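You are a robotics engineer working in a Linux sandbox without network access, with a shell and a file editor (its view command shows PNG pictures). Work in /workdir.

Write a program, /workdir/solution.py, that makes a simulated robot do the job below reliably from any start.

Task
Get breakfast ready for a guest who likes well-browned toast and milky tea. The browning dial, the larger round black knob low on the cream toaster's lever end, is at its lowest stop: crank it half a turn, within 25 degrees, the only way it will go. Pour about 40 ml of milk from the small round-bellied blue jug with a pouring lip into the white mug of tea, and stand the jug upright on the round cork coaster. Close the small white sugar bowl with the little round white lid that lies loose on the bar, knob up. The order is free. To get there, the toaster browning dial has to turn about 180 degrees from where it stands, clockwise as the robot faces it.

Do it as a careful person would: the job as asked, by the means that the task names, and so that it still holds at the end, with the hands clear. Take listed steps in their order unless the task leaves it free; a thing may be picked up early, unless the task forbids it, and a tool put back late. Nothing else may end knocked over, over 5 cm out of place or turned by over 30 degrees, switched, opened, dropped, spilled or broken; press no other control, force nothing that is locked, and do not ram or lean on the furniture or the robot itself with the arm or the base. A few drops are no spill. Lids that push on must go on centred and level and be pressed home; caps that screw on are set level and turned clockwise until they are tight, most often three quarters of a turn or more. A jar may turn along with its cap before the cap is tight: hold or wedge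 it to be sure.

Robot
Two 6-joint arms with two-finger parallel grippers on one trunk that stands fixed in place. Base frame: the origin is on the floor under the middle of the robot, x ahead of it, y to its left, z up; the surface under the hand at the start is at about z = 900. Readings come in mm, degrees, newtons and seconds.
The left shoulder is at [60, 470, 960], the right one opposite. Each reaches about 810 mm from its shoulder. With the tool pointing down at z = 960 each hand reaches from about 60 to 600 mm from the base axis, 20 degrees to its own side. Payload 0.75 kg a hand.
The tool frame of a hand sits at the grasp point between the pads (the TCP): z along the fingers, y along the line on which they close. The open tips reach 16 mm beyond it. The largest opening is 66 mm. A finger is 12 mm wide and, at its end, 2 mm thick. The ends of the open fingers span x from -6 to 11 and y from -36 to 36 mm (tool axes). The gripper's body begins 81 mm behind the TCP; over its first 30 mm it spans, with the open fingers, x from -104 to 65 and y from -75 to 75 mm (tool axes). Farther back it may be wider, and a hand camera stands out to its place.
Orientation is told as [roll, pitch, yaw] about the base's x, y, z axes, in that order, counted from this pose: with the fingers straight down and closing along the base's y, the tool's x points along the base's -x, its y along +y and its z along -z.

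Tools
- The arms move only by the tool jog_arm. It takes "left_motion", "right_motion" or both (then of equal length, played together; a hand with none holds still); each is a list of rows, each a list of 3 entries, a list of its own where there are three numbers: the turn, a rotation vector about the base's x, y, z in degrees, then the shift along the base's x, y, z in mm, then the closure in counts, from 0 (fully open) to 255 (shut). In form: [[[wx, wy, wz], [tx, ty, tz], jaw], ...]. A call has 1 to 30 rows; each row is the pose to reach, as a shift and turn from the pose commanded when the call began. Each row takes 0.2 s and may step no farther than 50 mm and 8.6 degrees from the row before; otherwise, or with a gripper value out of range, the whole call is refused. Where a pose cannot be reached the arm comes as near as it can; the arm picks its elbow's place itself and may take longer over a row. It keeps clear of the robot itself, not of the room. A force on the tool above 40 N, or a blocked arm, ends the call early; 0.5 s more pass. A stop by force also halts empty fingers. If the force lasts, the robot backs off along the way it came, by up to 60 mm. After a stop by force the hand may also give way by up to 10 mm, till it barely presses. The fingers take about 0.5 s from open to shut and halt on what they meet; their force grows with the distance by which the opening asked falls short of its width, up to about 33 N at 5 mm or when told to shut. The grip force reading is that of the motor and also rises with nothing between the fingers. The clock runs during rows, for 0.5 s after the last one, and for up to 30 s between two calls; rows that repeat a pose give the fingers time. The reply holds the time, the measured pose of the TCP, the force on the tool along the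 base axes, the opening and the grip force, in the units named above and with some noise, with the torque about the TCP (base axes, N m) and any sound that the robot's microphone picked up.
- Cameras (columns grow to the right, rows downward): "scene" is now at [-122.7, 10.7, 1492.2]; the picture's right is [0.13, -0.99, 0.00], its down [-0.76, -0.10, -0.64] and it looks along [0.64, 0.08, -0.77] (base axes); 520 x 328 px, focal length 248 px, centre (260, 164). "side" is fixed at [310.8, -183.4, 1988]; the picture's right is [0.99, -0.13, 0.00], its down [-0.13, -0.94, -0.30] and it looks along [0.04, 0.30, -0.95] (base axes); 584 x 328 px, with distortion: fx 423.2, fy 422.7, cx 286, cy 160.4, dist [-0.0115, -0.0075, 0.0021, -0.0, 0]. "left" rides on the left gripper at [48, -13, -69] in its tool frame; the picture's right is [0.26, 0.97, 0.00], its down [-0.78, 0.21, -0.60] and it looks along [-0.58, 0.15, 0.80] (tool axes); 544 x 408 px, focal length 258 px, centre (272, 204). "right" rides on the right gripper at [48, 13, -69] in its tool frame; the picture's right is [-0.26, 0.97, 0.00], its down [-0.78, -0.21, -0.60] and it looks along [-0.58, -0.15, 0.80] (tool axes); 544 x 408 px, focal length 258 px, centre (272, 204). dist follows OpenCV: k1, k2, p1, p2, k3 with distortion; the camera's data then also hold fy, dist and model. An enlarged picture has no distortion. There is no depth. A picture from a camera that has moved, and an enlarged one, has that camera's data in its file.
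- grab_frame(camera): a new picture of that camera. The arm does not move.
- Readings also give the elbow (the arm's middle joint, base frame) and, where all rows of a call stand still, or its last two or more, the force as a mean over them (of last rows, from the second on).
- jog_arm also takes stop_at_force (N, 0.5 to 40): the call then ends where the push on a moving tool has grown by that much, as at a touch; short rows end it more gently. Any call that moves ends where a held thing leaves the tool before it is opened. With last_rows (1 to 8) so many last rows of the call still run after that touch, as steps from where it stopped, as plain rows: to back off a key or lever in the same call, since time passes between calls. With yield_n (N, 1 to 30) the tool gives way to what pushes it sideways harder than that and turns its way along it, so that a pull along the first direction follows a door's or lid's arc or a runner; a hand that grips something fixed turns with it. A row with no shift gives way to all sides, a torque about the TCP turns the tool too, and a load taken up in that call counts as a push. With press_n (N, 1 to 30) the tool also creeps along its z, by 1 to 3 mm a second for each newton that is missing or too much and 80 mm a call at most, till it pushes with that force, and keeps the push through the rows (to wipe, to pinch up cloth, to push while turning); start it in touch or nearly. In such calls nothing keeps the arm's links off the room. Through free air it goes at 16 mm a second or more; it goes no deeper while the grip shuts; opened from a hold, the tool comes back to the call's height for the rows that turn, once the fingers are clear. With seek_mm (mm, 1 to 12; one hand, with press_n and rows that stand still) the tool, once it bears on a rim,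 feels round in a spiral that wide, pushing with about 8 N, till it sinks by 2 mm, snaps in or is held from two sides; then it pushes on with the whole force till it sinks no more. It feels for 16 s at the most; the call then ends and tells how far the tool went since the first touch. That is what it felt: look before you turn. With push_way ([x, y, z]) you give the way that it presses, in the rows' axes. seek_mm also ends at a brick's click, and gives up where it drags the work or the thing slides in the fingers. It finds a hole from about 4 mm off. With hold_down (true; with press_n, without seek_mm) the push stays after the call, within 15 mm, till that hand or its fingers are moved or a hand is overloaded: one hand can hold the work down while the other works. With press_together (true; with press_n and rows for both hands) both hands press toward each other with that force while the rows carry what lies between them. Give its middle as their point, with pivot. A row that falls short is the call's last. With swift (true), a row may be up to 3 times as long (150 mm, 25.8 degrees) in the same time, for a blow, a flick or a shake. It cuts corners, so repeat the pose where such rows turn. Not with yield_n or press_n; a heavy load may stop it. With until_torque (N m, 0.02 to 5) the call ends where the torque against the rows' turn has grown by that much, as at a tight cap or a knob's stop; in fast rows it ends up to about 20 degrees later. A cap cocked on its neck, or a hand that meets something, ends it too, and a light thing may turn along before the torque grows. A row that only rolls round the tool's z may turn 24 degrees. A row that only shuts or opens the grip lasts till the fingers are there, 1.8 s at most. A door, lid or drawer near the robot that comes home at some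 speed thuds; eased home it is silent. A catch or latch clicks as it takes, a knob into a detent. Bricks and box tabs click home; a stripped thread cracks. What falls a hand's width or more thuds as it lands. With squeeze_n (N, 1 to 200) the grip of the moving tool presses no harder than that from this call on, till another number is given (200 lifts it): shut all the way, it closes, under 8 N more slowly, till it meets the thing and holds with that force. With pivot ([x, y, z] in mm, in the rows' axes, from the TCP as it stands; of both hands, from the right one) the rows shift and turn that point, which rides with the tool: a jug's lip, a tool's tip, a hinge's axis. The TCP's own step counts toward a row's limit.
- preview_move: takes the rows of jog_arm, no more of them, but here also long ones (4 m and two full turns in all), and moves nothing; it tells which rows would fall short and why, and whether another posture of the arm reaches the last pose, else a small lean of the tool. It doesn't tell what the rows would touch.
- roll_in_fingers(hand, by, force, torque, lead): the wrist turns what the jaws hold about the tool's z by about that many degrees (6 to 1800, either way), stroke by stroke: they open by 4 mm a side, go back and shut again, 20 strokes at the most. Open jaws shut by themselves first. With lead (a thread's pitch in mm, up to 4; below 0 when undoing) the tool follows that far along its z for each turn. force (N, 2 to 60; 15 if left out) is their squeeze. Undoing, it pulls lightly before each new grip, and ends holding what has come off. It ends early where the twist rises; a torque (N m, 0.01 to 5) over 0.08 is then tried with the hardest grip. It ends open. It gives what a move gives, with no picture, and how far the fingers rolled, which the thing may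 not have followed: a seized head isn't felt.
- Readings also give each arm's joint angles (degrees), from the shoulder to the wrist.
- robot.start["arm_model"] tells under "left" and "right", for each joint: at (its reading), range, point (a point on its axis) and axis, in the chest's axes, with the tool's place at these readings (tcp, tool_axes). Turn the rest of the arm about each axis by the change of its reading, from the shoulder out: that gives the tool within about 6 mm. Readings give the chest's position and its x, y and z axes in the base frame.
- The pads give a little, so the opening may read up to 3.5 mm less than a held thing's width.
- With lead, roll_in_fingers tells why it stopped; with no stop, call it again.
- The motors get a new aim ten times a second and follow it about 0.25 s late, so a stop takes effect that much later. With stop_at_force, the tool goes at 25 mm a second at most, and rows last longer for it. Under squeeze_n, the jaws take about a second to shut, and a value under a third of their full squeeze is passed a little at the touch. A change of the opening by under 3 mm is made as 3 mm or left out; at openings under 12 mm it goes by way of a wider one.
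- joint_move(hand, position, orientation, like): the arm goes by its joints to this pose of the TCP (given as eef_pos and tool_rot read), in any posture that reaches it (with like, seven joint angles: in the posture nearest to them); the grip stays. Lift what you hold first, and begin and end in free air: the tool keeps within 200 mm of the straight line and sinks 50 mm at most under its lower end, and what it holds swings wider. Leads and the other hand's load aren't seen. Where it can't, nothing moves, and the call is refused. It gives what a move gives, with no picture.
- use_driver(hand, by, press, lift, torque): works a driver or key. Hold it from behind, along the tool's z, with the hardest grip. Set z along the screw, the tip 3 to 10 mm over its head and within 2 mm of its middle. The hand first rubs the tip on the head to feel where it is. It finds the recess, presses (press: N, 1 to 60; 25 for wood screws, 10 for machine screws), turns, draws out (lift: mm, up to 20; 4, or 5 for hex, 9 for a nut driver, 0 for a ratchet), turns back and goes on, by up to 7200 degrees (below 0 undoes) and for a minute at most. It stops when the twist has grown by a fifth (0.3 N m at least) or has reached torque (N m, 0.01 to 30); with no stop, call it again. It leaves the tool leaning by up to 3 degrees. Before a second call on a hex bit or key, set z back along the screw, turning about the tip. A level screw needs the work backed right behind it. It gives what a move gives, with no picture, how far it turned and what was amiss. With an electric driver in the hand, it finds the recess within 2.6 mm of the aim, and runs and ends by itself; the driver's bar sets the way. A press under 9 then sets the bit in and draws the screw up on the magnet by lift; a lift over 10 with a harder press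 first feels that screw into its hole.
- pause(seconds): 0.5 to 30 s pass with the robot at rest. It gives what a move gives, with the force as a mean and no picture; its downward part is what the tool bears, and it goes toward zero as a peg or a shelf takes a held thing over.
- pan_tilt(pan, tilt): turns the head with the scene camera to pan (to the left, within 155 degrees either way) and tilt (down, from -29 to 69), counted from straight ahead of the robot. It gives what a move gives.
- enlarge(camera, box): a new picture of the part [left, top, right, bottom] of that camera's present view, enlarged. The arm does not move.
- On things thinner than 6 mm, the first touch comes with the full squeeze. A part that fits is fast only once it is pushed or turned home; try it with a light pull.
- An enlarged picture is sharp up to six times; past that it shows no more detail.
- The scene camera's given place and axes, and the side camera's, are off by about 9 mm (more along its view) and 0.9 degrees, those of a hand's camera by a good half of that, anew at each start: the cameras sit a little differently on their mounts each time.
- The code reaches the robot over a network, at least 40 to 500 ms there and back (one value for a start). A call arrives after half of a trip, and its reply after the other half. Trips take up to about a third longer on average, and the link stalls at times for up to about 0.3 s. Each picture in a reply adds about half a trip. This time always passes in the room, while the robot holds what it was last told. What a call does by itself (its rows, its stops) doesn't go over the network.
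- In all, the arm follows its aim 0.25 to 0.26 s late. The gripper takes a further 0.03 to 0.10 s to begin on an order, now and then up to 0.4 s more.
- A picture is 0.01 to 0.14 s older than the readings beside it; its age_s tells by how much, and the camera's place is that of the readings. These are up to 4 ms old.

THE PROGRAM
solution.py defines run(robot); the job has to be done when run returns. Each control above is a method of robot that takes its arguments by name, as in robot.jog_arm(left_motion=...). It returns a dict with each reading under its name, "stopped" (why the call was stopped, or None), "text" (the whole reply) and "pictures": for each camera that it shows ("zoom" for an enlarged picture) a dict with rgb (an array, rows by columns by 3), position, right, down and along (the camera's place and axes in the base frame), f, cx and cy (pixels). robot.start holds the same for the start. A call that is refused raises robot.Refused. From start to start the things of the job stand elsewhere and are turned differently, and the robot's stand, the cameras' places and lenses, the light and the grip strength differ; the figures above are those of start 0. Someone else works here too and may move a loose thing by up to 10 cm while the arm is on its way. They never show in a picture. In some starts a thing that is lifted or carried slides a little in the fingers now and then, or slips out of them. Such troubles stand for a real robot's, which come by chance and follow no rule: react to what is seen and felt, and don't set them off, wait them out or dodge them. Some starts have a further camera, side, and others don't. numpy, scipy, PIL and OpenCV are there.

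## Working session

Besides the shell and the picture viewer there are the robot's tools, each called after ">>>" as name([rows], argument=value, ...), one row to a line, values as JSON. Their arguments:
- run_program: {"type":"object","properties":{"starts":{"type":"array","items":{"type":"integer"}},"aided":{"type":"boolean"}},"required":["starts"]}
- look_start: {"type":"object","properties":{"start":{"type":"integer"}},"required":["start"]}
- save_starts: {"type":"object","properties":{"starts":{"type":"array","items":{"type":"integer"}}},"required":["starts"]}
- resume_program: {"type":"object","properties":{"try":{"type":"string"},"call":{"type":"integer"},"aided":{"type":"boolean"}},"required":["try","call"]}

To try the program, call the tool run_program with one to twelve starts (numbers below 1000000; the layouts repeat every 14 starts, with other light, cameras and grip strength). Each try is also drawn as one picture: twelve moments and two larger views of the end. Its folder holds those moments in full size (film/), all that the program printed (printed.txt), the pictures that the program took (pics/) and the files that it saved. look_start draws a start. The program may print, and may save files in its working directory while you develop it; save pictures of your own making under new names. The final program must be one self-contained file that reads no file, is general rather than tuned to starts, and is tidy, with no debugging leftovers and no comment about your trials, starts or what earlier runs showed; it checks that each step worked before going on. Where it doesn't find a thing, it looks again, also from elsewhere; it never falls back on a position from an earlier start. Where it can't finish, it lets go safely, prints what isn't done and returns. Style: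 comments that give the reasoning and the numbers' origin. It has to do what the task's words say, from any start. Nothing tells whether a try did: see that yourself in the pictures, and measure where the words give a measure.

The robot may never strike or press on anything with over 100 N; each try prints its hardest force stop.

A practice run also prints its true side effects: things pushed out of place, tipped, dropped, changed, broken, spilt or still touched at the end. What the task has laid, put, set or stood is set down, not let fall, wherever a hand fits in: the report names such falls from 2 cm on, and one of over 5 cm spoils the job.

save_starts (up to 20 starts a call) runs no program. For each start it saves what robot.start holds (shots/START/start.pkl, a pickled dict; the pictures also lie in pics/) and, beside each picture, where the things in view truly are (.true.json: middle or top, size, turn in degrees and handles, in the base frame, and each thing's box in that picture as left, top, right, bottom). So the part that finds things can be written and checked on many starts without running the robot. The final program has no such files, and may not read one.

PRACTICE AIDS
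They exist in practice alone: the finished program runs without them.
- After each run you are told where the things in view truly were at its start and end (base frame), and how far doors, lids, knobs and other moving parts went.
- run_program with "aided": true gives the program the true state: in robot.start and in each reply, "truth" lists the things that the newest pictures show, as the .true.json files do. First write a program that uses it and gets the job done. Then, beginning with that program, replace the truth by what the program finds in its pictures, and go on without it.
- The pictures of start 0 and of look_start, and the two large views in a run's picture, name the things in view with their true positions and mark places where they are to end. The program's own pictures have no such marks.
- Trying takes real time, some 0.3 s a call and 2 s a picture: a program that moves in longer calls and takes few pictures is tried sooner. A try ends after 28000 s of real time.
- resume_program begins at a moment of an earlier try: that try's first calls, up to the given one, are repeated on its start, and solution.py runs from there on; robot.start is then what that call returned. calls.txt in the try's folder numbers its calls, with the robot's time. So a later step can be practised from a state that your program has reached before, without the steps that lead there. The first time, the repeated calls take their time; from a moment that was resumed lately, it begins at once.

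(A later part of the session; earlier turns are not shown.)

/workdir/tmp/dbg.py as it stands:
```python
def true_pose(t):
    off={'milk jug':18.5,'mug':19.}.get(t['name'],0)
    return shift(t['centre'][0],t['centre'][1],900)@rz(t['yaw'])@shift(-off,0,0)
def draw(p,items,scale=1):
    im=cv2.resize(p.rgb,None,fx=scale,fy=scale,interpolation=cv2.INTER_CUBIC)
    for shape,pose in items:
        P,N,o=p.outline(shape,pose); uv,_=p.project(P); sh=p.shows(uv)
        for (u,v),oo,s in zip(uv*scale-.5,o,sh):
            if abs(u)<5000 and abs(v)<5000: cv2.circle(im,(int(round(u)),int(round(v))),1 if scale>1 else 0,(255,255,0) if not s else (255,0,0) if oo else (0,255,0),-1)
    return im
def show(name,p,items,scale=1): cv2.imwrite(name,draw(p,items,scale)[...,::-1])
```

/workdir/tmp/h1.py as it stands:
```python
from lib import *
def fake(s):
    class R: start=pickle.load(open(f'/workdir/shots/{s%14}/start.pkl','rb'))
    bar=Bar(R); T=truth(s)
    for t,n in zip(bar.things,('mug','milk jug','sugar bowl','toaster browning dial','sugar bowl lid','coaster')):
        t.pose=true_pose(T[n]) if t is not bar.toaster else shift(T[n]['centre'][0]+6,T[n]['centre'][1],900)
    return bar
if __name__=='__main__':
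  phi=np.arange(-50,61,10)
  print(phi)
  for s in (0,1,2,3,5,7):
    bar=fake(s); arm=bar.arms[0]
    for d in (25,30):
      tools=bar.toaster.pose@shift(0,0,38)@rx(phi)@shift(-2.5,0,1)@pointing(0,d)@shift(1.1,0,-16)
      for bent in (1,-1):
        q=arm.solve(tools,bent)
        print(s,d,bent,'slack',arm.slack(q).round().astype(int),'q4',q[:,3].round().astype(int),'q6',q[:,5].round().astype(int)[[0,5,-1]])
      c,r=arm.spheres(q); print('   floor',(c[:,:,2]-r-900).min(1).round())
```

```bash
cd /workdir && cat src/g_milk.py src/i_lid.py
```

```text
# -------------------------------------------------------------------- milk

def neck_grip(dip, aside):
    """The tool's pose on the jug: the fingers dip by `dip` and point `aside` degrees off the lip's way.

    The belly (75 mm) is wider than the hand opens, the neck (58 mm) is not. At
    a height of 89 the pads bear on both sides of the waist, so the jug can't swing.
    """
    return shift(0, 0, 89) @ pointing(180 + aside, dip) @ shift(-3, 0, -2)


class Hold:
    """One arm's hold of the jug; grip is the jug's pose in the tool frame."""

    # Dips, and the angles off the lip at which the fingers then pass handle and lip by 3 mm or more.
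    ANGLES = [(dip, side * aside) for dip, asides in ((55, (0, 25, 48, 140, 180)), (45, (0, 25, 47, 140, 160)),
                                                      (35, (0, 30, 140, 180)), (25, (0, 22)))
              for aside in asides for side in ((1, -1) if aside % 180 else (1,))]

    def __init__(self, arm, dip, aside, grip=None):
        self.arm, self.dip, self.aside = arm, dip, aside
        self.grip = inv(neck_grip(dip, aside)) if grip is None else grip
        self.tool = inv(self.grip)
        self.way = pointing(180 + aside, min(dip, 38))[:3, 2]  # just steep enough to pass over the handle
        # From the lip's side the hand is in the mug's way; after a long slide a finger is in the milk's.
        self.can_pour = abs(aside) < 90 and norm(origin(self.tool) - origin(neck_grip(dip, aside))) < 12

    def as_seen(self):
        """The same hold, with the jug as it was last seen in the fingers."""
        return Hold(self.arm, self.dip, self.aside, self.arm.grip)


LIP = np.array([-39.0, 0, 100])
BORE = 33.9  # the mug's inner radius where the tea stands
# What the jug can hold (ml) at a tilt, reckoned from its inner profile.
TILTS, HOLDS_ML = np.array([(40, 185), (45, 168), (50, 145), (55, 119), (60, 91), (65, 65), (70, 41), (75, 22),
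                            (80, 8), (86, 0)]).T
DRY_TILT = 48  # the jug would have to be well over half full to run at this tilt


def pouring(mug, azimuth, skew, tilt):
    """The jug's pose when tilted toward `azimuth`, with its lip `skew` degrees off that way.

    The lip is 11 mm short of the mug's middle, since the stream runs forward,
    and so high that the jug's shoulder passes the rim by 15 mm.
    """
    height = MUG.height + np.interp(tilt, (30, 40, 50, 60, 70), (68, 49, 36, 26, 22))
    return shift(*origin(mug)) @ rz(azimuth) @ shift(-11, 0, height) @ ry(tilt) @ rz(180 + skew) @ shift(*-LIP)


def tea_level(picture, mug):
    """Height of the tea in the mug: the topmost edge on the far inner wall. None if it doesn't show.

    Clear tea makes a darker step there and milky tea a paler one, so any change of tone counts.
    """
    heights = np.arange(48, 89, 0.25)
    around = shift(*origin(mug)) @ rz(bearing(origin(mug) - picture.eye) + around_zero(68, 3))
    wall = apply(around, [(BORE, 0, height) for height in heights])
    ray = picture.eye - wall
    at_rim = wall + ray * ((mug[2, 3] + MUG.height - wall[..., 2]) / ray[..., 2])[..., None]
    pixels, _ = picture.project(wall)
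    shown = picture.shows(pixels) & (norm((at_rim - origin(mug))[..., :2], axis=-1) < BORE - 2)
    shown = np.logical_and.accumulate(shown[:, ::-1], 1)[:, ::-1]  # in view all the way down from the rim
    tones = picture.sample(pixels)
    change, shown, heights = tones[:, 6:] - tones[:, :-6], shown[:, :-6], heights[3:-3]
    strength = np.array([norm(np.median(change[column, i], 0)) if column.sum() >= 10 else np.nan
                         for i, column in enumerate(shown.T)])
    edges = np.flatnonzero(strength > 0.06)  # the bare wall gives under 0.035, the tea's edge 0.1 to 0.4
    if not len(edges) or edges[-1] < 8 or np.isnan(strength[edges[-1] - 8]):
        return None
    near = slice(edges[-1] - 8, edges[-1] + 4)
    return heights[near][np.flatnonzero(strength[near] > strength[near].max() / 2)[-1]] - 1  # the edge is 2 mm wide


def effort(ease):
    """What a step with that much room costs in a plan; an easy one costs 1."""
    return 1 + (np.clip(16 - ease, 0, 20) / 6) ** 2 + 30 * (ease < 0) + 1000 * (ease < -4)


class Milk:
    """Pours the milk and stands the jug on the coaster.

    Often no one hold reaches jug, mug and coaster. The jug is then set down on
    the way and taken anew, perhaps by the other hand. Choices are compared by
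    their ease: the least room to any limit of the arm or to any thing, in
    degrees or steps of about 2 mm.
    """

    name = "the milk"
    AMOUNT, LEAST = 40, 33.5  # ml; under the least, the jug is taken once more
    CENTRED = 14  # the jug's foot is wholly on the coaster up to 23 mm off its middle

    def __init__(self, bar):
        self.bar, self.jug, self.mug, self.coaster = bar, bar.jug, bar.mug, bar.coaster
        self.holds = [Hold(arm, *angles) for arm in bar.arms for angles in Hold.ANGLES]
        self.first_level, self.poured = None, 0.0
        self.clear_view = None  # the poses of mug and camera at the last look with empty hands
        self.tilt = DRY_TILT  # the steepest so far

    # Planning

    def ease(self, hold, tools, ignore=()):
        q = hold.arm.solve(tools, 1)
        ease = hold.arm.slack(q)
        fine = ease > -4
        ease[fine] = np.minimum(ease[fine], self.bar.clearance(hold.arm, q[fine], hold.grip, self.jug, ignore) / 1.5)
        return ease

    def effort_at(self, hold, places):
        """Of taking or leaving the jug at each of these poses; the 2 stands for the risk in any such step."""
        moves = (np.eye(4), shift(*(-60 * hold.way)), shift(0, 0, self.bar.LIFT))
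        ease = self.ease(hold, np.stack([places @ move @ hold.tool for move in moves])).min(0)
        return 2 + effort(ease) + 0.03 * abs(hold.dip - 45)  # at 45 the hand's camera sees the jug best

    def best_pour(self, hold):
        """Effort, azimuth and skew of the best way to pour with this hold.

        Tilting a little beside the lip turns the fingers outward and so gains
        reach; up to 35 degrees the lip is still the rim's lowest part.
        """
        if not hold.can_pour:
            return np.inf, 0, 0
        azimuth, skew = grid(np.arange(0, 360, 10), np.sign(hold.aside) * np.array([0, 10, 20, 27, 33])).T
        jugs = np.stack([pouring(self.mug.pose, azimuth, skew, tilt) for tilt in (DRY_TILT, 58, 70, 82)])
        handle = apply(self.mug.pose, [(46, 0, 78), (58, 0, 77), (68, 0, 66)])
        centres = apply(jugs, self.jug.spheres[:, :3])
        over_handle = (norm(centres[..., None, :] - handle, axis=-1).min(-1) - self.jug.spheres[:, 3]).min(-1)
        ease = np.minimum(self.ease(hold, jugs @ hold.tool, [self.mug]), over_handle / 1.5 - 1).min(0)
        efforts = effort(ease) + (skew / 18) ** 2 - 0.002 * ease
        best = efforts.argmin()
        return efforts[best], azimuth[best], skew[best]

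    def places(self):
        """Poses to set the jug down at: on the coaster, and on bare spots in among the job's things."""
        others = [thing.pose for thing in self.bar.things if thing.pose is not None and thing is not self.jug]
        among = [thing.pose[:2, 3] for thing in self.bar.things if thing.seen and thing is not self.bar.toaster]
        hull = cv2.convexHull(np.float32(among))
        spots = [shift(x, y, COUNTER) for x, y in grid(np.arange(280, 640, 40), around_zero(480, 40))
                 if cv2.pointPolygonTest(hull, (x, y), True) > -10
                 and apart(np.array(others), shift(x, y, 0)).min() > 105]
        spots = [shift(*apply(self.coaster.pose, [0, 0, COASTER.height]))] + spots[::len(spots) // 30 + 1]
        return np.concatenate([spot @ rz(np.arange(0, 360, 15)) for spot in spots])

    def outlook(self, allowed):
        """Places for the jug, and the effort still to come from each: after the pour, and before it."""
        places = self.places()
        table = np.array([self.effort_at(hold, places) for hold in self.holds])

        def relayed(efforts):
            for _ in range(2):
                efforts = np.minimum(efforts, (table + (table + efforts).min(1, keepdims=True)).min(0))
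            return efforts

        after = before = relayed(np.where(apart(places, self.coaster.pose) < 1, 0, np.inf))
        if self.due():
            pours = np.array([self.best_pour(hold)[0] for hold in self.holds])
            before = relayed((table + (pours + (table + after).min(1))[:, None]).min(0))
        chosen = allowed(places) if allowed else slice(None)
        return places[chosen], after[chosen], before[chosen]

    def next_step(self, hold, outlook):
        """The least effort still to come in this hold, and the place to set the jug down at; None to pour first."""
        places, after, before = outlook
        leaving = self.effort_at(hold, places)
        efforts = leaving + (before if self.due() else after)
        pouring_now = self.best_pour(hold)[0] + (leaving + after).min() if self.due() else np.inf
        if pouring_now < min(efforts.min() + 1, 1000):
            return pouring_now, None
        return efforts.min(), places[efforts.argmin()].copy()

    # Measuring

    def due(self):
        return self.poured < self.LEAST and self.tilt < TILTS[-1]

    def see_mug(self, camera):
        picture = self.bar.confirm(camera, self.mug)
        if picture and not any(arm.held for arm in self.bar.arms):
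            self.clear_view = self.mug.pose, picture.pose
        elif picture and self.clear_view and apart(self.mug.pose, self.clear_view[0]) < 6:
            # The mug stands still, but the arm's shadow can pull its fit off by 3 mm, which is 10 ml.
            self.mug.pose, picture.pose = self.clear_view
        return picture

    def measure(self, camera, most=np.inf):
        """Reads from the tea's rise how much is poured; False if the reading fails or can't be true."""
        picture = self.see_mug(camera)
        level = picture and tea_level(picture, self.mug.pose)
        if not level:
            return False
        self.first_level = self.first_level or level
        poured = (level - self.first_level) * np.pi * BORE ** 2 / 1000
        plausible = self.poured - 8 < poured < self.poured + most
        if plausible:
            self.poured = poured
        return plausible

    def out_of_view(self, arm, pose, eye):
        """The nearest pose at which hand and jug leave the mug's mouth open to the head camera."""
        offsets = grid(around_zero(125, 25), around_zero(125, 25), [0, 40, 80])
        q = arm.solve(shift(*offsets.T) @ pose)
        centres, radii = arm.spheres(q, arm.grip, self.jug.spheres)
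        mouth = apply(self.mug.pose, [0, 0, MUG.height])
        free = (norm(np.cross(centres - mouth, unit(eye - mouth)), axis=-1) - radii).min(-1)
        room = np.minimum(arm.slack(q) - 10, self.bar.clearance(arm, q, arm.grip, self.jug) - 15)
        return shift(*offsets[np.argmax(np.minimum(free, 35) - 0.1 * norm(offsets, axis=1) - 999 * (room < 0))]) @ pose

    # Doing

    def next_tilt(self):
        """Aims a little short. Until milk is seen to run, no step can give more than 30 ml."""
        wanted = 0.85 * (self.AMOUNT - self.poured) if self.poured > 5 else 30
        return max(np.interp(wanted - np.interp(self.tilt, TILTS, HOLDS_ML), -HOLDS_ML, TILTS), self.tilt + 1)

    def pour(self, hold):
        """Tilts step by step till there is enough, or till the jug has shifted too far in the fingers."""
        bar, arm = self.bar, hold.arm
        _, *way = self.best_pour(hold)

        def tool(tilt):
            return pouring(self.mug.pose, *way, tilt) @ inv(arm.grip)

        def slack():
            return arm.slack(arm.solve(tool(np.array([DRY_TILT, self.next_tilt()])))).min()

        def hover():
            """So high that the jug's foot is above the mug's rim."""
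            return arm.raised(tool(DRY_TILT), 38)

        def tip(end, pace):
            tilts = np.linspace(lean(arm.pose @ arm.grip), end, 10)[1:]
            arm.follow(arm.solve(tool(tilts)), pace)

        def rise():
            if lean(arm.pose @ arm.grip) > DRY_TILT + 3:
                tip(DRY_TILT, 15)
            arm.glide(hover(), 10)

        def look(most):
            """Measures the milk, and tells whether the jug could stay over the mug for that."""
            bar.check_grip(arm)
            camera = bar.head()
            bar.watch_load(arm, camera)
            if self.measure(camera, most):
                return True
            rise()
            bar.travel(arm, self.out_of_view(arm, hover(), camera.whole.eye))
            if not self.measure(bar.head()):
                raise Trouble("the tea's level is not to be seen")
            return False

        # The jug comes upright, with the wrist where it will be for the pour and its foot 20 mm over the mug.
        upright = rz(bearing(hover()[:3, 2]) - bearing(hold.tool[:3, 2])) @ hold.tool
        upright = shift(*(arm.wrist(hover()) - arm.wrist(upright))) @ upright
        upright = arm.raised(upright, COUNTER + MUG.height + 20 - (upright @ arm.grip)[2, 3])
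        bar.carry(arm, upright)
        bar.check_grip(arm)
        bar.watch_load(arm, bar.head())
        cost, *way = self.best_pour(hold.as_seen())
        if cost > 1000:
            return
        least_slack = min(slack(), 1) - 2
        self.tilt -= 1.5 * (self.poured > 5)  # by so much the same tilt may read differently from last time
        try:
            bar.travel(arm, hover())
            in_place = look(8)
            for _ in range(12):
                # With the jug over it, the tea's level reads up to 4 ml high.
                if self.poured > self.AMOUNT - (0 if in_place else 3) or self.tilt >= TILTS[-1]:
                    break
                if not in_place:
                    bar.travel(arm, hover())
                    bar.check_grip(arm)
                    self.see_mug(bar.head())
                if slack() < least_slack or not hold.as_seen().can_pour:
                    break
                if lean(arm.pose @ arm.grip) < DRY_TILT + 3:
                    arm.glide(tool(DRY_TILT), 6)
                    arm.settle(tool(DRY_TILT), apply(arm.grip, LIP), 1.5)
                    tip(max(DRY_TILT, self.tilt - 3), 8)
                tilt, before = self.next_tilt(), self.tilt
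                tip(tilt, 4)
                arm.send([arm.aim] * 8)  # 2 s for the stream to end
                self.tilt = max(lean(arm.pose @ arm.grip), before + 0.5)
                in_place = look(np.interp(before, TILTS, HOLDS_ML) - np.interp(tilt, TILTS, HOLDS_ML) + 12)
        finally:
            if arm.width > 10:
                if apart(arm.pose @ arm.grip @ shift(*LIP), self.mug.pose) < 30:
                    rise()
                bar.travel(arm, upright)
        bar.check_grip(arm)

    def set_down(self, arm, place):
        bar = self.bar
        on_coaster = apart(place, self.coaster.pose) < 1
        bar.carry(arm, arm.raised(place @ inv(arm.grip), bar.LIFT))
        bar.check_grip(arm)
        camera = bar.head()
        bar.watch_load(arm, camera)
        if on_coaster and bar.confirm(camera, self.coaster):
            place[:2, 3] = self.coaster.pose[:2, 3]
        bar.leave(arm, place)

    def on_coaster(self):
        return apart(self.jug.pose, self.coaster.pose) < self.CENTRED

    def lack(self):
        """What is still to be done, by a new look; empty if nothing."""
        self.bar.need(self.jug, self.mug, self.coaster)
        self.measure(self.bar.head())
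        if self.poured < self.LEAST:
            return f"only {max(self.poured, 0):.0f} ml of milk are in the tea"
        return "" if self.on_coaster() else "the jug is not on the coaster"

    def do(self, allowed=None):
        """Takes the jug once, pours if that is due, and sets it down; if given, only at allowed places."""
        if not allowed and not self.due() and self.on_coaster():
            raise Blocked("the jug is empty")
        bar, jug, outlook = self.bar, self.jug, self.outlook(allowed)
        efforts = [self.effort_at(hold, jug.pose[None])[0] for hold in self.holds]
        efforts = [first + self.next_step(hold, outlook)[0] if first < 1000 and len(outlook[0]) else np.inf
                   for hold, first in zip(self.holds, efforts)]
        hold = bar.choose([(cost, hold) for cost, hold in zip(efforts, self.holds) if cost < 1000])
        if not hold:
            raise Blocked("the hands can't bring the jug to both the mug and the coaster")
        bar.take(hold.arm, jug, lambda: jug.pose @ hold.tool, rotate(jug.pose, hold.way), (52, 63))
        for _ in range(5):  # the jug may turn in the fingers, and things may be moved: each step is planned anew
            rest, place = self.next_step(hold.as_seen(), outlook)
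            if rest > 1000:
                break
            try:
                if place is not None:
                    return self.set_down(hold.arm, place)
                self.pour(hold.as_seen())
            except Moved as moved:
                if not bar.find(moved.thing, bar.head()):
                    raise
                outlook = self.outlook(allowed)
        raise Trouble("this hold of the jug leads no further")
# --------------------------------------------------------------------- lid

class Lid:
    """Takes the lid by its knob and sets it into the sugar bowl, whose mouth is 1.4 mm wider all round."""

    name = "the lid"

    def __init__(self, bar):
        self.bar, self.lid, self.bowl = bar, bar.lid, bar.bowl

    def tool(self, lid, azimuth, dip):
        """The knob's widest part, at a height of 30.5, lies 7 mm behind the fingers' ends."""
        return shift(*apply(lid, [0, 0, 30.5])) @ pointing(azimuth, dip) @ shift(-3, 0, -9)

    def best(self, arm, place, dip):
        """Ease and azimuth of the best way for that hand to stand over that place."""
        azimuths = np.arange(-180, 180, 10)
        tools = self.tool(place, azimuths, dip)
        q = arm.solve(np.stack([tools, tools @ shift(0, 0, -100)]), 1)
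        ease = np.minimum(np.minimum(arm.slack(q), 30), self.bar.clearance(arm, q, ignore=[self.lid])).min(0)
        ease = ease - 0.03 * abs(q[0, :, 3]) - 0.03 * abs(q[0, :, 5])  # the wrist is truest near its middle
        return ease.max(), azimuths[ease.argmax()]

    def plan(self):
        plans, places = [], (self.lid.pose, self.bar.seat())
        for arm in self.bar.arms:
            for dip in (50, 60, 70, 80):
                (take, first), (leave, second) = (self.best(arm, place, dip) for place in places)
                if min(take, leave) > -2:
                    plans.append((0.1 * abs(dip - 65) - min(take, leave), (arm, dip, first, second)))
        if not plans:
            raise Blocked("no hand reaches both the lid and the sugar bowl")
        return self.bar.choose(plans)

    def lack(self):
        """A lid that rests on the rim with its flange stands 3.5 mm too high and leans by 5 degrees."""
        bar = self.bar
        bar.need(self.bowl, self.lid)
        if not bar.lid_on_bowl():
            return "the lid is not on the sugar bowl"
        # Lid and bowl are fitted each for itself, to see how they lie to each other.
        camera, seat = bar.head(), bar.seat()
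        picture = bar.close_up(camera, self.bowl, self.bowl.pose)
        cov = camera.doubt(seat, 7, 1) + spread(0, 0, 2, 3, 3, 0)
        starts = [seat] + [seat @ rz(way) @ ry(12) for way in range(0, 360, 45)]  # a brim in the mouth leans by 12
        lid = max((locate(picture, LID, start, cov) for start in starts), key=lambda f: evidence(picture, LID, f.pose))
        picture.hide(lid.pose, LID.parts)
        bowl = locate(picture, BOWL, self.bowl.pose, camera.doubt(self.bowl.pose, 4, 1))
        offset = np.cross(origin(lid.pose) - apply(bowl.pose, [0, 0, SEAT]), unit(origin(seat) - picture.eye))
        if self.bowl.shape is CLOSED_BOWL and norm(offset) < 2.8 and lean(lid.pose) < 3.5:
            return ""
        self.lid.pose, self.lid.doubt = lid.pose, np.array([4, 4, 2, 4, 4, 1])
        self.lid.pose[:3, 3] = origin(grounded(lid.pose, picture.eye, seat[2, 3] + 4))
        return "the lid lies askew on the sugar bowl"

    def lookout(self, arm, above):
        """The lid hides what is under it: the nearest tool pose beside `above` that shows enough of the bowl."""
        picture = arm.picture()
        picture.hide(arm.pose @ arm.grip, LID.parts)
        offsets = grid([0, -30, -60], [-100, -85, -70, 70, 85, 100], [0])
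        tools = shift(*rotate(rz(bearing(above[:3, 2])), offsets).T) @ above
        edges = [picture.outline(BOWL, bowl)[0] for bowl in arm.pose @ inv(tools) @ self.bowl.pose]
        shown = np.array([picture.shows(picture.project(points)[0]).mean() for points in edges])
        q = arm.solve(tools)
        room = np.minimum(arm.slack(q), self.bar.clearance(arm, q, arm.grip, self.lid, [self.bowl]))
        return tools[np.argmax(100 * np.minimum(shown, 0.45) - 0.3 * norm(offsets, axis=1) + 4 * np.minimum(room, 10))]

    def do(self):
        bar, lid = self.bar, self.lid
        arm, dip, first, second = self.plan()
        bar.take(arm, lid, lambda: self.tool(lid.pose, first, dip), pointing(first, dip)[:3, 2], (12, 24))
        self.bowl.shape = BOWL

        def place():
            return bar.seat() @ rz(second + 90 - bearing(inv(arm.grip)[:3, 1]))

        def above(height):
            return shift(0, 0, height) @ place() @ inv(arm.grip)

        bar.carry(arm, self.lookout(arm, above(25)))
        bar.check_grip(arm)
        bar.expect(arm, self.bowl, 0.6)  # bare china this near gives 0.75 or more
        arm.glide(above(22), 10)
        bar.check_grip(arm)
        seen = self.bowl.pose
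        bar.confirm(bar.head(), self.bowl)
        if apart(seen, self.bowl.pose) < 8:  # it stands still, and the hand's look was the finer one
            self.bowl.pose = seen
        bar.sight(arm, self.bowl, 0.6)
        bar.leave(arm, place())
```

```bash
cd /workdir && ls runs/023_start39 && head -c 14000 runs/023_start39/detail.txt; cat tmp/n4.py tmp/n6.py tmp/lib.py
```

```text
calls.txt
detail.txt
film
film.png
log.pkl
pics
printed.txt
solution.py
1 calibrate 0.77 [-0.9  1.2  6.4  0.  -0.   0. ]
3 calibrate 0.79 [-3.4  4.  13.9  0.   0.  -0. ]
4 calibrate 0.99 [-8.5 -4.7  7.7 -0.  -0.   0. ]
11   fit plain head identify q0.83 s1.00 z0.6 [ 6.   1.4 -4.7  0.3  0.1  0. ]
12   fit plain head identify q0.50 s1.00 z0.8 [-8.   1.2  5.5 -0.2 -0.2  0. ]
13   fit plain head identify q0.29 s1.00 z0.8 [ 3.3 -3.4  1.   0.2  0.1  0. ]
14   fit plain head identify q0.72 s1.00 z1.0 [ 8.2  1.8 -9.8  0.3  0.4 -0. ]
15   fit BOWL head identify q0.82 s1.00 z1.1 [ 2.8  0.8 -8.1  0.2  0.6 -0. ]
15   fit CLOSED_BOWL head identify q0.61 s1.00 z1.7 [ 11.4  -3.2 -20.4  -0.2  -0.1   0. ]
16   fit PANEL head identify q1.00 s1.00 z1.9 [ 19.1   7.9 -15.6   0.6   0.6  -0.7]
17   fit LID head identify q0.87 s1.00 z1.2 [  6.6  -4.7 -10.8   0.5   0.4  -0. ]
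18   fit COASTER head identify q0.73 s1.00 z2.1 [ 17.8   9.3 -21.4  -0.3   0.9  -0. ]
19   fit COASTER head identify q0.19 s1.00 z0.4 [ 1.  -2.9  0.4 -0.   0.  -0. ]
19 update ('mug', True, array([604.5, -93.9, 900. ])) ('jug', True, array([423.4,  57. , 900. ])) ('sugar bowl', True, array([ 332.8, -188.6,  900. ])) ('toaster', True, array([569.4, 187. , 900. ])) ('lid', True, array([ 436.7, -374. ,  900. ])) ('coaster', True, array([426.7, 236.9, 900. ]))
19 begin ('mug', True, array([604.5, -93.9, 900. ])) ('jug', True, array([423.4,  57. , 900. ])) ('sugar bowl', True, array([ 332.8, -188.6,  900. ])) ('toaster', True, array([569.4, 187. , 900. ])) ('lid', True, array([ 436.7, -374. ,  900. ])) ('coaster', True, array([426.7, 236.9, 900. ]))
19 plan ((-30, 10, 0), 'left', -1)
22 travel left [-0.2 -0.1 -0.   0.1  0.1  0.1] clear 37.0
23 set_jaw 100 40.0
24   fit PANEL hand sight q0.83 s0.96 z2.2 [24.1 19.7 -9.5 -2.8  1.6  3.1]
26   fit PANEL hand sight q1.00 s0.97 z0.8 [-0.   1.   1.8 -0.1  0.4 -0.3]
28   fit PANEL hand sight q0.93 s0.96 z0.3 [-0.6 -0.4  0.1  0.   0.1 -0.2]
28 read_mark -2 0
30   fit PANEL hand sight q0.99 s0.82 z0.5 [-0.3 -1.6 -0.7  0.   0.2 -0.1]
32   fit PANEL hand sight q0.95 s0.64 z0.8 [ 1.  -0.1 -0.6  0.1  0.  -0. ]
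35 settle [ 0.9 -0.8 -0.2] [-1.1  0.2 -0.1]
36 set_jaw 255 23.2
38 set_jaw 100 40.2
40   fit PANEL hand sight q0.97 s0.91 z1.8 [ 7.   1.7  1.5 -0.1  0.2  0.1]
40 read_mark 37 38
42   fit PANEL hand sight q0.98 s0.78 z0.6 [ 1.8 -1.8 -0.6 -0.1  0.1 -0. ]
44   fit PANEL hand sight q0.97 s0.63 z0.4 [ 1.1  0.1 -0.2  0.1  0.   0. ]
46 settle [ 0.1 -0.4 -0.3] [-0.6  0.2  0.3]
47 set_jaw 255 23.2
48 ['heard: click']
49 set_jaw 100 40.2
51   fit PANEL hand sight q0.96 s0.89 z1.7 [ 6.6  1.8  1.  -0.1  0.3  0.1]
51 read_mark 75 76
53   fit PANEL hand sight q1.00 s0.82 z0.7 [ 2.6 -1.8 -0.2 -0.1  0.1  0. ]
55   fit PANEL hand sight q0.95 s0.63 z0.8 [ 0.6 -0.1 -0.6  0.1 -0.   0. ]
58 settle [ 1.3 -0.3 -0.4] [-0.6  0.1 -0.3]
59 set_jaw 255 23.2
60 ['heard: click']
61 set_jaw 100 40.2
63   fit PANEL hand sight q0.95 s0.91 z1.9 [ 7.2  2.1  0.7 -0.   0.2  0. ]
63 read_mark 112 113
65   fit PANEL hand sight q0.99 s0.77 z0.8 [ 2.9 -1.4  0.1 -0.1  0.   0.1]
67   fit PANEL hand sight q0.94 s0.62 z0.6 [ 1.3 -0.3 -0.3  0.1 -0.   0. ]
71 settle [ 1.1  0.3 -0.3] [-0.8  0.6  0.7]
72 set_jaw 255 23.2
74 ['heard: click']
74 set_jaw 100 40.2
76   fit PANEL hand sight q0.95 s0.93 z1.9 [ 6.9  2.6  0.3 -0.   0.2  0.1]
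76 read_mark 153 154
78   fit PANEL hand sight q1.00 s0.85 z0.8 [ 3.  -1.2 -0.1 -0.   0.   0. ]
80   fit PANEL hand sight q0.94 s0.65 z0.7 [ 2.   0.  -0.4 -0.   0.  -0. ]
82 settle [ 0.7 -0.1 -0.7] [-0.3 -0.   0.1]
83 set_jaw 255 23.2
85 set_jaw 100 40.2
87   fit PANEL hand sight q0.96 s0.96 z2.1 [7.5 2.1 0.3 0.  0.2 0. ]
87 read_mark 177 179
90 set_jaw 0 65.9
93 travel left [ 0.3  0.8 -0.9 -0.2  0.3  0.3] clear 296.0
95   fit plain head identify q0.85 s1.00 z0.5 [ 5.6 -0.7 -4.7  0.3  0.1 -0. ]
96   fit plain head identify q0.69 s1.00 z0.9 [ 7.6  0.7 -8.8  0.3  0.4  0. ]
97   fit BOWL head identify q0.81 s1.00 z1.0 [ 5.6 -2.3 -7.9  0.4  0.6 -0. ]
97   fit CLOSED_BOWL head identify q0.67 s1.00 z1.6 [ 14.7  -6.6 -21.   -0.    0.2  -0. ]
98   fit PANEL head identify q1.00 s1.00 z2.3 [ 27.7   4.5 -13.7   0.5   0.5   0.5]
99   fit LID head identify q0.86 s1.00 z1.2 [  9.6  -6.5 -10.6   0.4   0.5  -0. ]
100   fit COASTER head identify q0.75 s1.00 z2.1 [ 19.1   8.1 -20.9  -0.4   0.9  -0. ]
100 update ('mug', True, array([604.5, -93.9, 900. ])) ('jug', True, array([423.2,  57. , 900. ])) ('sugar bowl', True, array([ 332.6, -188.5,  900. ])) ('toaster', True, array([611. , 188.2, 900. ])) ('lid', True, array([ 436.7, -373.9,  900. ])) ('coaster', True, array([427.1, 236.8, 900. ]))
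102   fit MUG head confirm q0.73 s1.00 z0.5 [ 5.5 -0.7 -4.6  0.3  0.1 -0. ]
102   tea 68.25
102 measure True 68.25 ml 0.0 tilt 48.0
102 >> take jug right [423.2  57. ] dip 45 aside -47
105 travel right [ 0.5  1.3  0.8  0.1 -0.2  0.1] clear 69.0
106   fit JUG hand sight q0.90 s0.76 z2.9 [ 23.6   2.7 -13.6  -4.8  -5.7   3.2]
109 settle [ 0.5  0.5 -1.4] [-0.5 -0.4 -0.1]
110   fit JUG hand sight q0.93 s0.74 z0.6 [-1.   1.4  0.4 -0.3 -0.2  0.1]
111 settle [ 0.3  0.4 -1.2] [-0.1 -0.2  0.1]
112   fit JUG hand sight q0.93 s0.40 z0.4 [-0.9  0.5  0.4 -0.1 -0.  -0.1]
112 settle [ 0.8  0.  -1.1] [-0.  -0.3  0.1]
113 set_jaw 255 59.1
114   fit JUG hand in_fingers q0.93 s0.37 z0.6 [ 0.9 -0.1 -0.3 -0.2  0.2 -0.5]
116   fit JUG hand in_fingers q0.92 s0.35 z0.2 [ 0.1  0.4  0.   0.2  0.  -0.4]
116 grip vs plan [-0.4  0.5 -0.9  0.5  0.1  1.1]
116 >> pour [  4.7 140.  -33. ]
117 travel right [-0.9 -0.9 -1.4 -0.5  0.2 -0.1] clear 32.0
118 travel right [ 0.3 -1.  -5.7 -0.3  0.7  0.1] clear 24.0
119   fit JUG hand in_fingers q0.94 s0.36 z0.1 [ 0.3  0.1 -0.  -0.1 -0.1 -0.1]
121   fit JUG head watch_load q0.94 s0.45 z2.3 [  2.4  -4.5 -15.4   0.1   0.5   0.3]
122 travel right [-1.2  0.8 -5.6 -0.1  0.4 -0. ] clear 34.0
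123   fit JUG hand in_fingers q0.92 s0.36 z0.1 [ 0.2  0.1  0.1  0.1 -0.2 -0. ]
125   fit JUG head watch_load q0.57 s0.20 z1.8 [-6.1  8.3  0.7 -0.1 -0.2  0.3]
126   fit MUG head confirm q0.68 s1.00 z0.5 [ 5.6 -0.7 -4.6  0.2  0.1  0.2]
126   tea 68.0
126 measure True 68.25 ml -0.9 tilt 48.0
129 settle [ 2.4  1.6 -2.2] [ 1.2  0.3 -0.6]
133   fit JUG hand in_fingers q0.89 s0.36 z0.2 [-0.3 -0.2 -0.1  0.2 -0.  -0. ]
135   fit JUG head watch_load q0.53 s0.06 z0.6 [-2.   0.4 -1.5 -0.1 -0.1  0.1]
136   fit MUG head confirm q0.64 s0.93 z0.5 [ 5.1 -0.7 -4.3  0.3  0.   0.3]
136   tea 68.25
136 measure True 68.25 ml 0.0 tilt 53.6
139   fit JUG hand in_fingers q0.91 s0.36 z0.1 [ 0.1  0.1  0.   0.2 -0.1 -0.1]
141   fit JUG head watch_load q0.00 s0.00 z0.0 [0. 0. 0. 0. 0. 0.]
142   fit MUG head confirm q0.53 s0.70 z0.4 [ 3.  -0.5 -2.4  0.2 -0.1 -0.2]
142   tea None
142 measure False 68.25 ml 0.0 tilt 59.1
145 travel right [-1.3 -0.5 -1.3  0.   0.4 -0.2] clear 38.0
147   fit MUG head confirm q0.67 s1.00 z0.5 [ 5.6 -0.7 -4.6  0.2  0.1  0.2]
147   tea 68.0
147 measure True 68.25 ml -0.9 tilt 59.1
148 travel right [ 0.1  0.5  2.6  0.6 -0.4 -0. ] clear 41.0
149   fit JUG hand in_fingers q0.92 s0.37 z0.2 [ 0.3  0.4 -0.1 -0.  -0.1  0.2]
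151   fit MUG head confirm q0.67 s1.00 z0.5 [ 5.6 -0.7 -4.7  0.2  0.1  0.2]
154 settle [-0.5 -0.3  0.2] [ 0.6  1.  -0.2]
158   fit JUG hand in_fingers q0.91 s0.37 z0.1 [-0.1 -0.  -0.1  0.3 -0.  -0.1]
160   fit JUG head watch_load q0.60 s0.15 z1.8 [-2.   9.9  3.1 -0.3 -0.5  0.7]
161   fit MUG head confirm q0.52 s0.66 z0.4 [ 3.1 -0.4 -2.4  0.3 -0.1 -0. ]
161   tea None
161 measure False 68.25 ml -0.9 tilt 64.3
164 travel right [-1.7 -1.3 -1.7 -0.4  0.4  0.3] clear 39.0
166   fit MUG head confirm q0.67 s1.00 z0.5 [ 5.5 -0.7 -4.6  0.3  0.1  0.2]
166   tea 68.25
166 measure True 68.25 ml 0.0 tilt 64.3
167 travel right [-0.  -0.3  2.   0.2 -0.5  0. ] clear 41.0
168   fit JUG hand in_fingers q0.92 s0.37 z0.1 [ 0.2  0.2 -0.  -0.1 -0.   0.3]
170   fit MUG head confirm q0.66 s1.00 z0.5 [ 5.6 -0.7 -4.6  0.2  0.1  0.2]
173 settle [-0.5  0.1  0. ] [ 0.9  1.  -0.5]
177   fit JUG hand in_fingers q0.91 s0.37 z0.1 [ 0.1  0.1 -0.   0.2 -0.   0.1]
179   fit JUG head watch_load q0.87 s0.18 z1.5 [-0.9 -3.5 -6.7 -0.6  0.4  0.7]
180   fit MUG head confirm q0.52 s0.50 z0.5 [ 3.3 -0.3 -2.5  0.2 -0.3 -0.6]
180   tea None
180 measure False 68.25 ml 0.0 tilt 70.4
183 travel right [-1.9 -0.3 -1.3 -0.   0.5 -0.1] clear 38.0
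185   fit MUG head confirm q0.64 s1.00 z0.6 [ 5.6 -0.7 -4.6  0.2 -0.2  0.4]
185   tea 73.0
185 measure True 68.25 ml 17.1 tilt 70.4
186 travel right [ 0.5  0.3  3.   0.4 -0.7  0.1] clear 42.0
187   fit JUG hand in_fingers q0.91 s0.38 z0.1 [ 0.   0.1 -0.1 -0.1  0.1  0.2]
189   fit MUG head confirm q0.65 s1.00 z0.6 [ 5.6 -0.7 -4.5  0.2 -0.2  0.4]
192 settle [-0.9 -0.4  0.7] [ 1.   1.4 -0.2]
196   fit JUG hand in_fingers q0.89 s0.37 z0.1 [ 0.   0.  -0.   0.2 -0.  -0. ]
198   fit JUG head watch_load q0.84 s0.23 z1.6 [ 1.7 -5.3 -8.7 -0.8  0.3  0. ]
199   fit MUG head confirm q0.52 s0.32 z0.3 [-1.2  0.1  1.4 -0.1  0.1  0.7]
199   tea None
199 measure False 68.25 ml 17.1 tilt 75.3
202 travel right [-1.2 -0.4 -0.3  0.3  0.2 -0.3] clear 39.0
204   fit MUG head confirm q0.63 s1.00 z0.7 [ 5.7 -0.8 -4.5  0.2 -0.4  0.4]
204   tea 77.5
204 measure True 68.25 ml 33.4 tilt 75.3
205 travel right [-0.2  0.1 -0.2  0.4  0.1 -0.1] clear 39.0
206   fit JUG hand in_fingers q0.91 s0.36 z0.2 [-0.   0.  -0.1 -0.1  0.   0.3]
208   fit MUG head confirm q0.64 s1.00 z0.7 [ 5.7 -0.8 -4.5  0.1 -0.4  0.5]
210 settle [-0.1  1.2  0.5] [ 0.8  1.  -0.3]
214   fit JUG hand in_fingers q0.90 s0.37 z0.1 [ 0.1  0.1 -0.   0.2 -0.1 -0. ]
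216   fit JUG head watch_load q0.68 s0.24 z1.5 [ 0.6 -5.1 -7.4 -0.1  0.7  0.8]
217   fit MUG head confirm q0.53 s0.32 z0.1 [-0.3  0.1  0.6  0.1  0.  -0. ]
217   tea None
217 measure False 68.25 ml 33.4 tilt 77.2
220 travel right [-0.9 -1.1 -1.2  0.   0.2 -0.2] clear 39.0
222   fit MUG head confirm q0.61 s1.00 z0.7 [ 5.5 -0.7 -4.4  0.2 -0.4  0.5]
222   tea 79.0
222 measure True 68.25 ml 38.8 tilt 77.2
224 travel right [ 0.2 -2.5 -2.1 -0.3  0.1 -0.4] clear 28.0
225   fit JUG hand in_fingers q0.90 s0.37 z0.1 [ 0.1  0.2 -0.   0.1 -0.1  0.3]
225 >> poured 38.8 tilt 77.2
226 travel right [-2.2  0.7 -3.8  0.   0.5  0.2] clear 36.0
227 travel right [-0.6 -0.5 -3.  -0.6  0.   0.2] clear 81.0
228 travel right [-0.6  0.8 -0.5  0.4  0.2 -0.2] clear 83.0
229   fit JUG hand in_fingers q0.93 s0.37 z0.1 [ 0.3 -0.2  0.  -0.2 -0.1 -0.3]
231   fit JUG head watch_load q1.00 s0.12 z0.8 [ 3.  -3.1 -2.1  0.1  0.2 -0.1]
233 settle [ 0.8 -0.3 -2.2] [ 0.4  0.1 -0.4]
235 touch_down [-0.2 -0.4 -0.7 -0.  -0.6  0. ]
236 set_jaw 0 65.9
240 travel right [-0.5  0.1 -0.6 -0.1  0.3  0.3] clear 297.0
242   fit plain head identify q0.83 s1.00 z0.6 [ 5.8 -0.8 -4.7  0.2 -0.4  0. ]
243   fit plain head identify q0.79 s1.00 z1.4 [ 11.   -2.6 -12.    0.4   0.7   0. ]
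244   fit BOWL head identify q0.83 s1.00 z0.9 [ 6.1 -2.6 -8.   0.3  0.6 -0. ]
244   fit CLOSED_BOWL head identify q0.61 s1.00 z1.6 [ 14.9  -6.7 -20.7   0.   -0.   -0. ]
245   fit PANEL head identify q1.00 s1.00 z1.8 [ 19.3   5.2 -16.    0.5   0.6   0.2]
246   fit LID head identify q0.85 s1.00 z1.2 [  9.7  -6.6 -10.6   0.5   0.5  -0. ]
247   fit COASTER head identify q0.81 s1.00 z2.2 [ 19.2   8.7 -21.9  -0.3   1.   -0. ]
247 update ('mug', True, array([604.8, -94. , 900. ])) ('jug', True, array([400.8,  -2.6, 900. ])) ('sugar bowl', True, array([ 332.8, -188.6,  900. ])) ('toaster', True, array([611.2, 188.4, 900. ])) ('lid', True, array([ 436.7, -373.9,  900. ])) ('coaster', True, array([426.8, 236.9, 900. ]))
249   fit MUG head confirm q0.69 s1.00 z0.6 [ 5.4 -0.7 -4.6  0.1 -0.3  0. ]
249   tea 79.25
249 measure True 68.25 ml 39.7 tilt 77.2
249 >> take jug left [400.8  -2.6] dip 45 aside -140
252 travel left [ 0.3 -1.6  0.3 -0.1 -0.2 -0.3] clear 70.0
253   fit JUG hand sight q0.52 s0.79 z3.7 [-17.2 -10.7   5.6  -1.1   0.9   0.9]
254 settle [0.3 0.  0.5] [-0.  -0.2  0.1]
255   fit JUG hand sight q0.64 s0.78 z1.5 [-3.5 -3.9 -0.9  0.  -0.3  0. ]
256 settle [-0.1  0.5  0.3] [ 0.2 -0.2  0.2]
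257   fit JUG hand sight q0.78 s0.61 z1.6 [ 3.3 -4.5 -0.8  0.  -0.1  0.1]
258 settle [-0.5  0.4 -0.5] [ 0.4 -0.  -0.3]
259 set_jaw 255 57.8
260   fit JUG hand in_fingers q0.80 s0.46 z0.7 [ 1.   1.2  0.9  0.9 -0.2  0.7]
260 >> Trouble with the milk: the jug has slid toward the fingers' ends.
261   fit JUG hand in_fingers q0.66 s0.61 z0.2 [ 0.1 -0.1 -0.   0.  -0.1  0.3]
263 touch_down [-0.8  0.2  1.6 -0.4 -0.9 -0.3]
264 set_jaw 0 65.9
268 travel left [-1.7  1.8 -0.6 -0.   0.2  0.4] clear 297.0
270   fit plain head identify q0.81 s1.00 z0.6 [ 5.5 -0.7 -4.6  0.2 -0.3 -0. ]
271   fit plain head identify q0.82 s1.00 z3.9 [ 17.2  24.4 -13.3   0.3   0.8  -0. ]
272   fit BOWL head identify q0.81 s1.00 z1.0 [ 5.6 -2.3 -7.9  0.3  0.6 -0. ]
272   fit CLOSED_BOWL head identify q0.66 s1.00 z1.6 [ 14.7  -6.6 -21.   -0.1   0.1  -0. ]
273   fit PANEL head identify q1.00 s1.00 z1.7 [ 18.8   4.9 -15.6   0.5   0.5   0.1]
274   fit LID head identify q0.85 s1.00 z1.2 [  9.7  -6.6 -10.6   0.4   0.4  -0. ]
275   fit COASTER head identify q0.74 s1.00 z2.1 [ 19.1   8.1 -21.1  -0.4   0.9  -0. ]
275 update ('mug', True, array([604.8, -94. , 900. ])) ('jug', True, array([401.6,  13.2, 900. ])) ('sugar bowl', True, array([ 332.6, -188.5,  900. ])) ('toaster', True, array([611.2, 188.4, 900. ])) ('lid', True, array([ 436.7, -373.9,  900. ])) ('coaster', True, array([427. , 236.8, 900. ]))
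277   fit MUG head confirm q0.69 s1.00 z0.6 [ 5.4 -0.7 -4.5  0.1 -0.3  0. ]
277   tea 79.0
277 measure True 68.25 ml 38.8 tilt 77.2
277 >> take jug left [401.6  13.2] dip 45 aside -140
280 travel left [ 0.2 -1.3 -1.8 -0.1 -0.   0.1] clear 69.0
281   fit JUG hand sight q0.76 s0.77 z2.5 [-7.6 -5.3  0.1  0.1 -0.3  1.3]
282 settle [0.3 0.1 0.4] [ 0.1 -0.6 -0.3]
283   fit JUG hand sight q0.72 s0.78 z1.1 [-2.4 -1.7 -0.2  0.1 -0.3 -0.4]
284 settle [-0.1  0.4 -0.7] [0.3 0.1 0.4]
285   fit JUG hand sight q0.75 s0.60 z1.5 [ 2.4 -4.8 -0.6 -0.  -0.1  0.1]
286 settle [-0.7 -0.2  0.2] [ 0.  -0.2  0.1]
287 set_jaw 255 57.0
288   fit JUG hand in_fingers q0.98 s0.49 z1.1 [ 2.2 -0.4  0.7  0.6 -0.6  1.2]
290   fit JUG hand in_fingers q0.98 s0.49 z0.2from h1 import *
def show(run,ns):
    L=logof(run); C={e[1]:e for e in L if e[0]=='call'}; bar=fake(0)
    for n in ns:
        e=C[n]
        if e[2]!='jog_arm': print(n,e[2],e[4].get('stopped')); continue
        side='left' if 'left_motion' in e[3] else 'right'; arm=bar.arms[side=='right']; r=e[4]; arm.read(r)
        rows=e[3][side+'_motion']; T=np.array([x[1] for x in rows])
        print(n,side,'t',r['t'],'rows',len(rows),'pos',r[side+'_eef_pos'],'rot',r[side+'_tool_rot'],'span %.0f'%norm(arm.wrist(arm.reading)),'F',r[side+'_force'],(r['stopped'] or '')[:60])
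        if r['stopped'] and V: print(T.round().astype(int).tolist())
V=len(sys.argv)>4
if __name__=='__main__': show(sys.argv[1],range(int(sys.argv[2]),int(sys.argv[3])+1))
from lib import *
run,name=sys.argv[1:3]; want=list(map(int,sys.argv[3:])); S=globals()[name]; ims=[]
for n,p,prior,cov,pose,q in fits(logof(run),name):
    if n in want:
        im=p.rgb.copy(); im[p.hidden>0]=im[p.hidden>0]*0.75
        pts=p.outline(S,pose,2.5)[0]
        for u,v in p.project(pts)[0]: cv2.circle(im,(int(u),int(v)),1,(255,0,0),-1)
        cv2.putText(im,f'{n} q{q:.2f}',(5,18),0,.6,(255,255,0),2); ims.append(im)
tile(ims,3)
import sys, json, glob, pickle, time
for _f in sorted(glob.glob('/workdir/src/[a-y]_*.py')): exec(compile(open(_f).read(),_f,'exec'))
np.set_printoptions(suppress=True,linewidth=200,precision=2)
def load(f):
    p=json.load(open(f[:-4]+'.json')); p['rgb']=cv2.imread(f)[...,::-1].copy(); return p
def truth(s):
    T={}
    for f in glob.glob(f'/workdir/shots/{s%14}/pics/*.true.json'):
        for t in json.load(open(f))['things']: T.setdefault(t['name'],t)
    return T
exec(open('/workdir/tmp/dbg.py').read())
def logof(run): return pickle.load(open(f'/workdir/runs/{run}/log.pkl','rb'))
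def fits(L,name=None):
    calls={e[1]:e for e in L if e[0]=='call'}
    for e in L:
        if e[0]=='fit' and name in (None,e[2]):
            pics=calls[e[1]][4]['pictures']
            if not pics: continue
            d=list(pics.values())[0]; p=Picture(d,e[4]); p.hidden=np.unpackbits(e[5])[:p.hidden.size].reshape(p.hidden.shape)
            yield e[1],p,e[6],e[7],e[8],e[9]
def plot(series,title='',W=520,H=400,line=False):
    im=np.full((H,W,3),255,np.uint8); X=np.concatenate([s[0] for s in series]); Y=np.concatenate([s[1] for s in series])
    x0,x1,y0,y1=X.min(),X.max()+1e-6,Y.min(),Y.max()+1e-6
    f=lambda x,y:(int(45+(x-x0)/(x1-x0)*(W-60)),int(H-25-(y-y0)/(y1-y0)*(H-45)))
    def ticks(a,b):
        st=10**np.floor(np.log10((b-a)/4)); st*=[1,2,5,10][np.searchsorted([1.5,3,7],(b-a)/5/st)]; return np.arange(np.ceil(a/st),b/st)*st
    for t in ticks(x0,x1): cv2.line(im,f(t,y0),f(t,y1),(225,)*3); cv2.putText(im,'%g'%t,(f(t,y0)[0]-10,H-8),0,.38,(0,0,0))
    for t in ticks(y0,y1): cv2.line(im,f(x0,t),f(x1,t),(225,)*3); cv2.putText(im,'%.3g'%t,(3,f(x0,t)[1]+4),0,.38,(0,0,0))
    for x,y,c,fill in series:
        if line and len(x)>1: cv2.polylines(im,[np.array([f(a,b) for a,b in zip(x,y)])],False,c,1,cv2.LINE_AA)
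        if fill is not None:
            for a,b in zip(x,y): cv2.circle(im,f(a,b),3,c,-1 if fill else 1,cv2.LINE_AA)
    cv2.putText(im,title,(60,14),0,.5,(0,0,0)); return im
def tile(ims,cols,name='m.png'):
    H=max(a.shape[0] for a in ims); W=max(a.shape[1] for a in ims); ims=[np.pad(a,((0,H-a.shape[0]),(0,W-a.shape[1]),(0,0))) for a in ims]
    while len(ims)%cols: ims.append(0*ims[0])
    cv2.imwrite(name,np.vstack([np.hstack(ims[i:i+cols]) for i in range(0,len(ims),cols)])[...,::-1])
```

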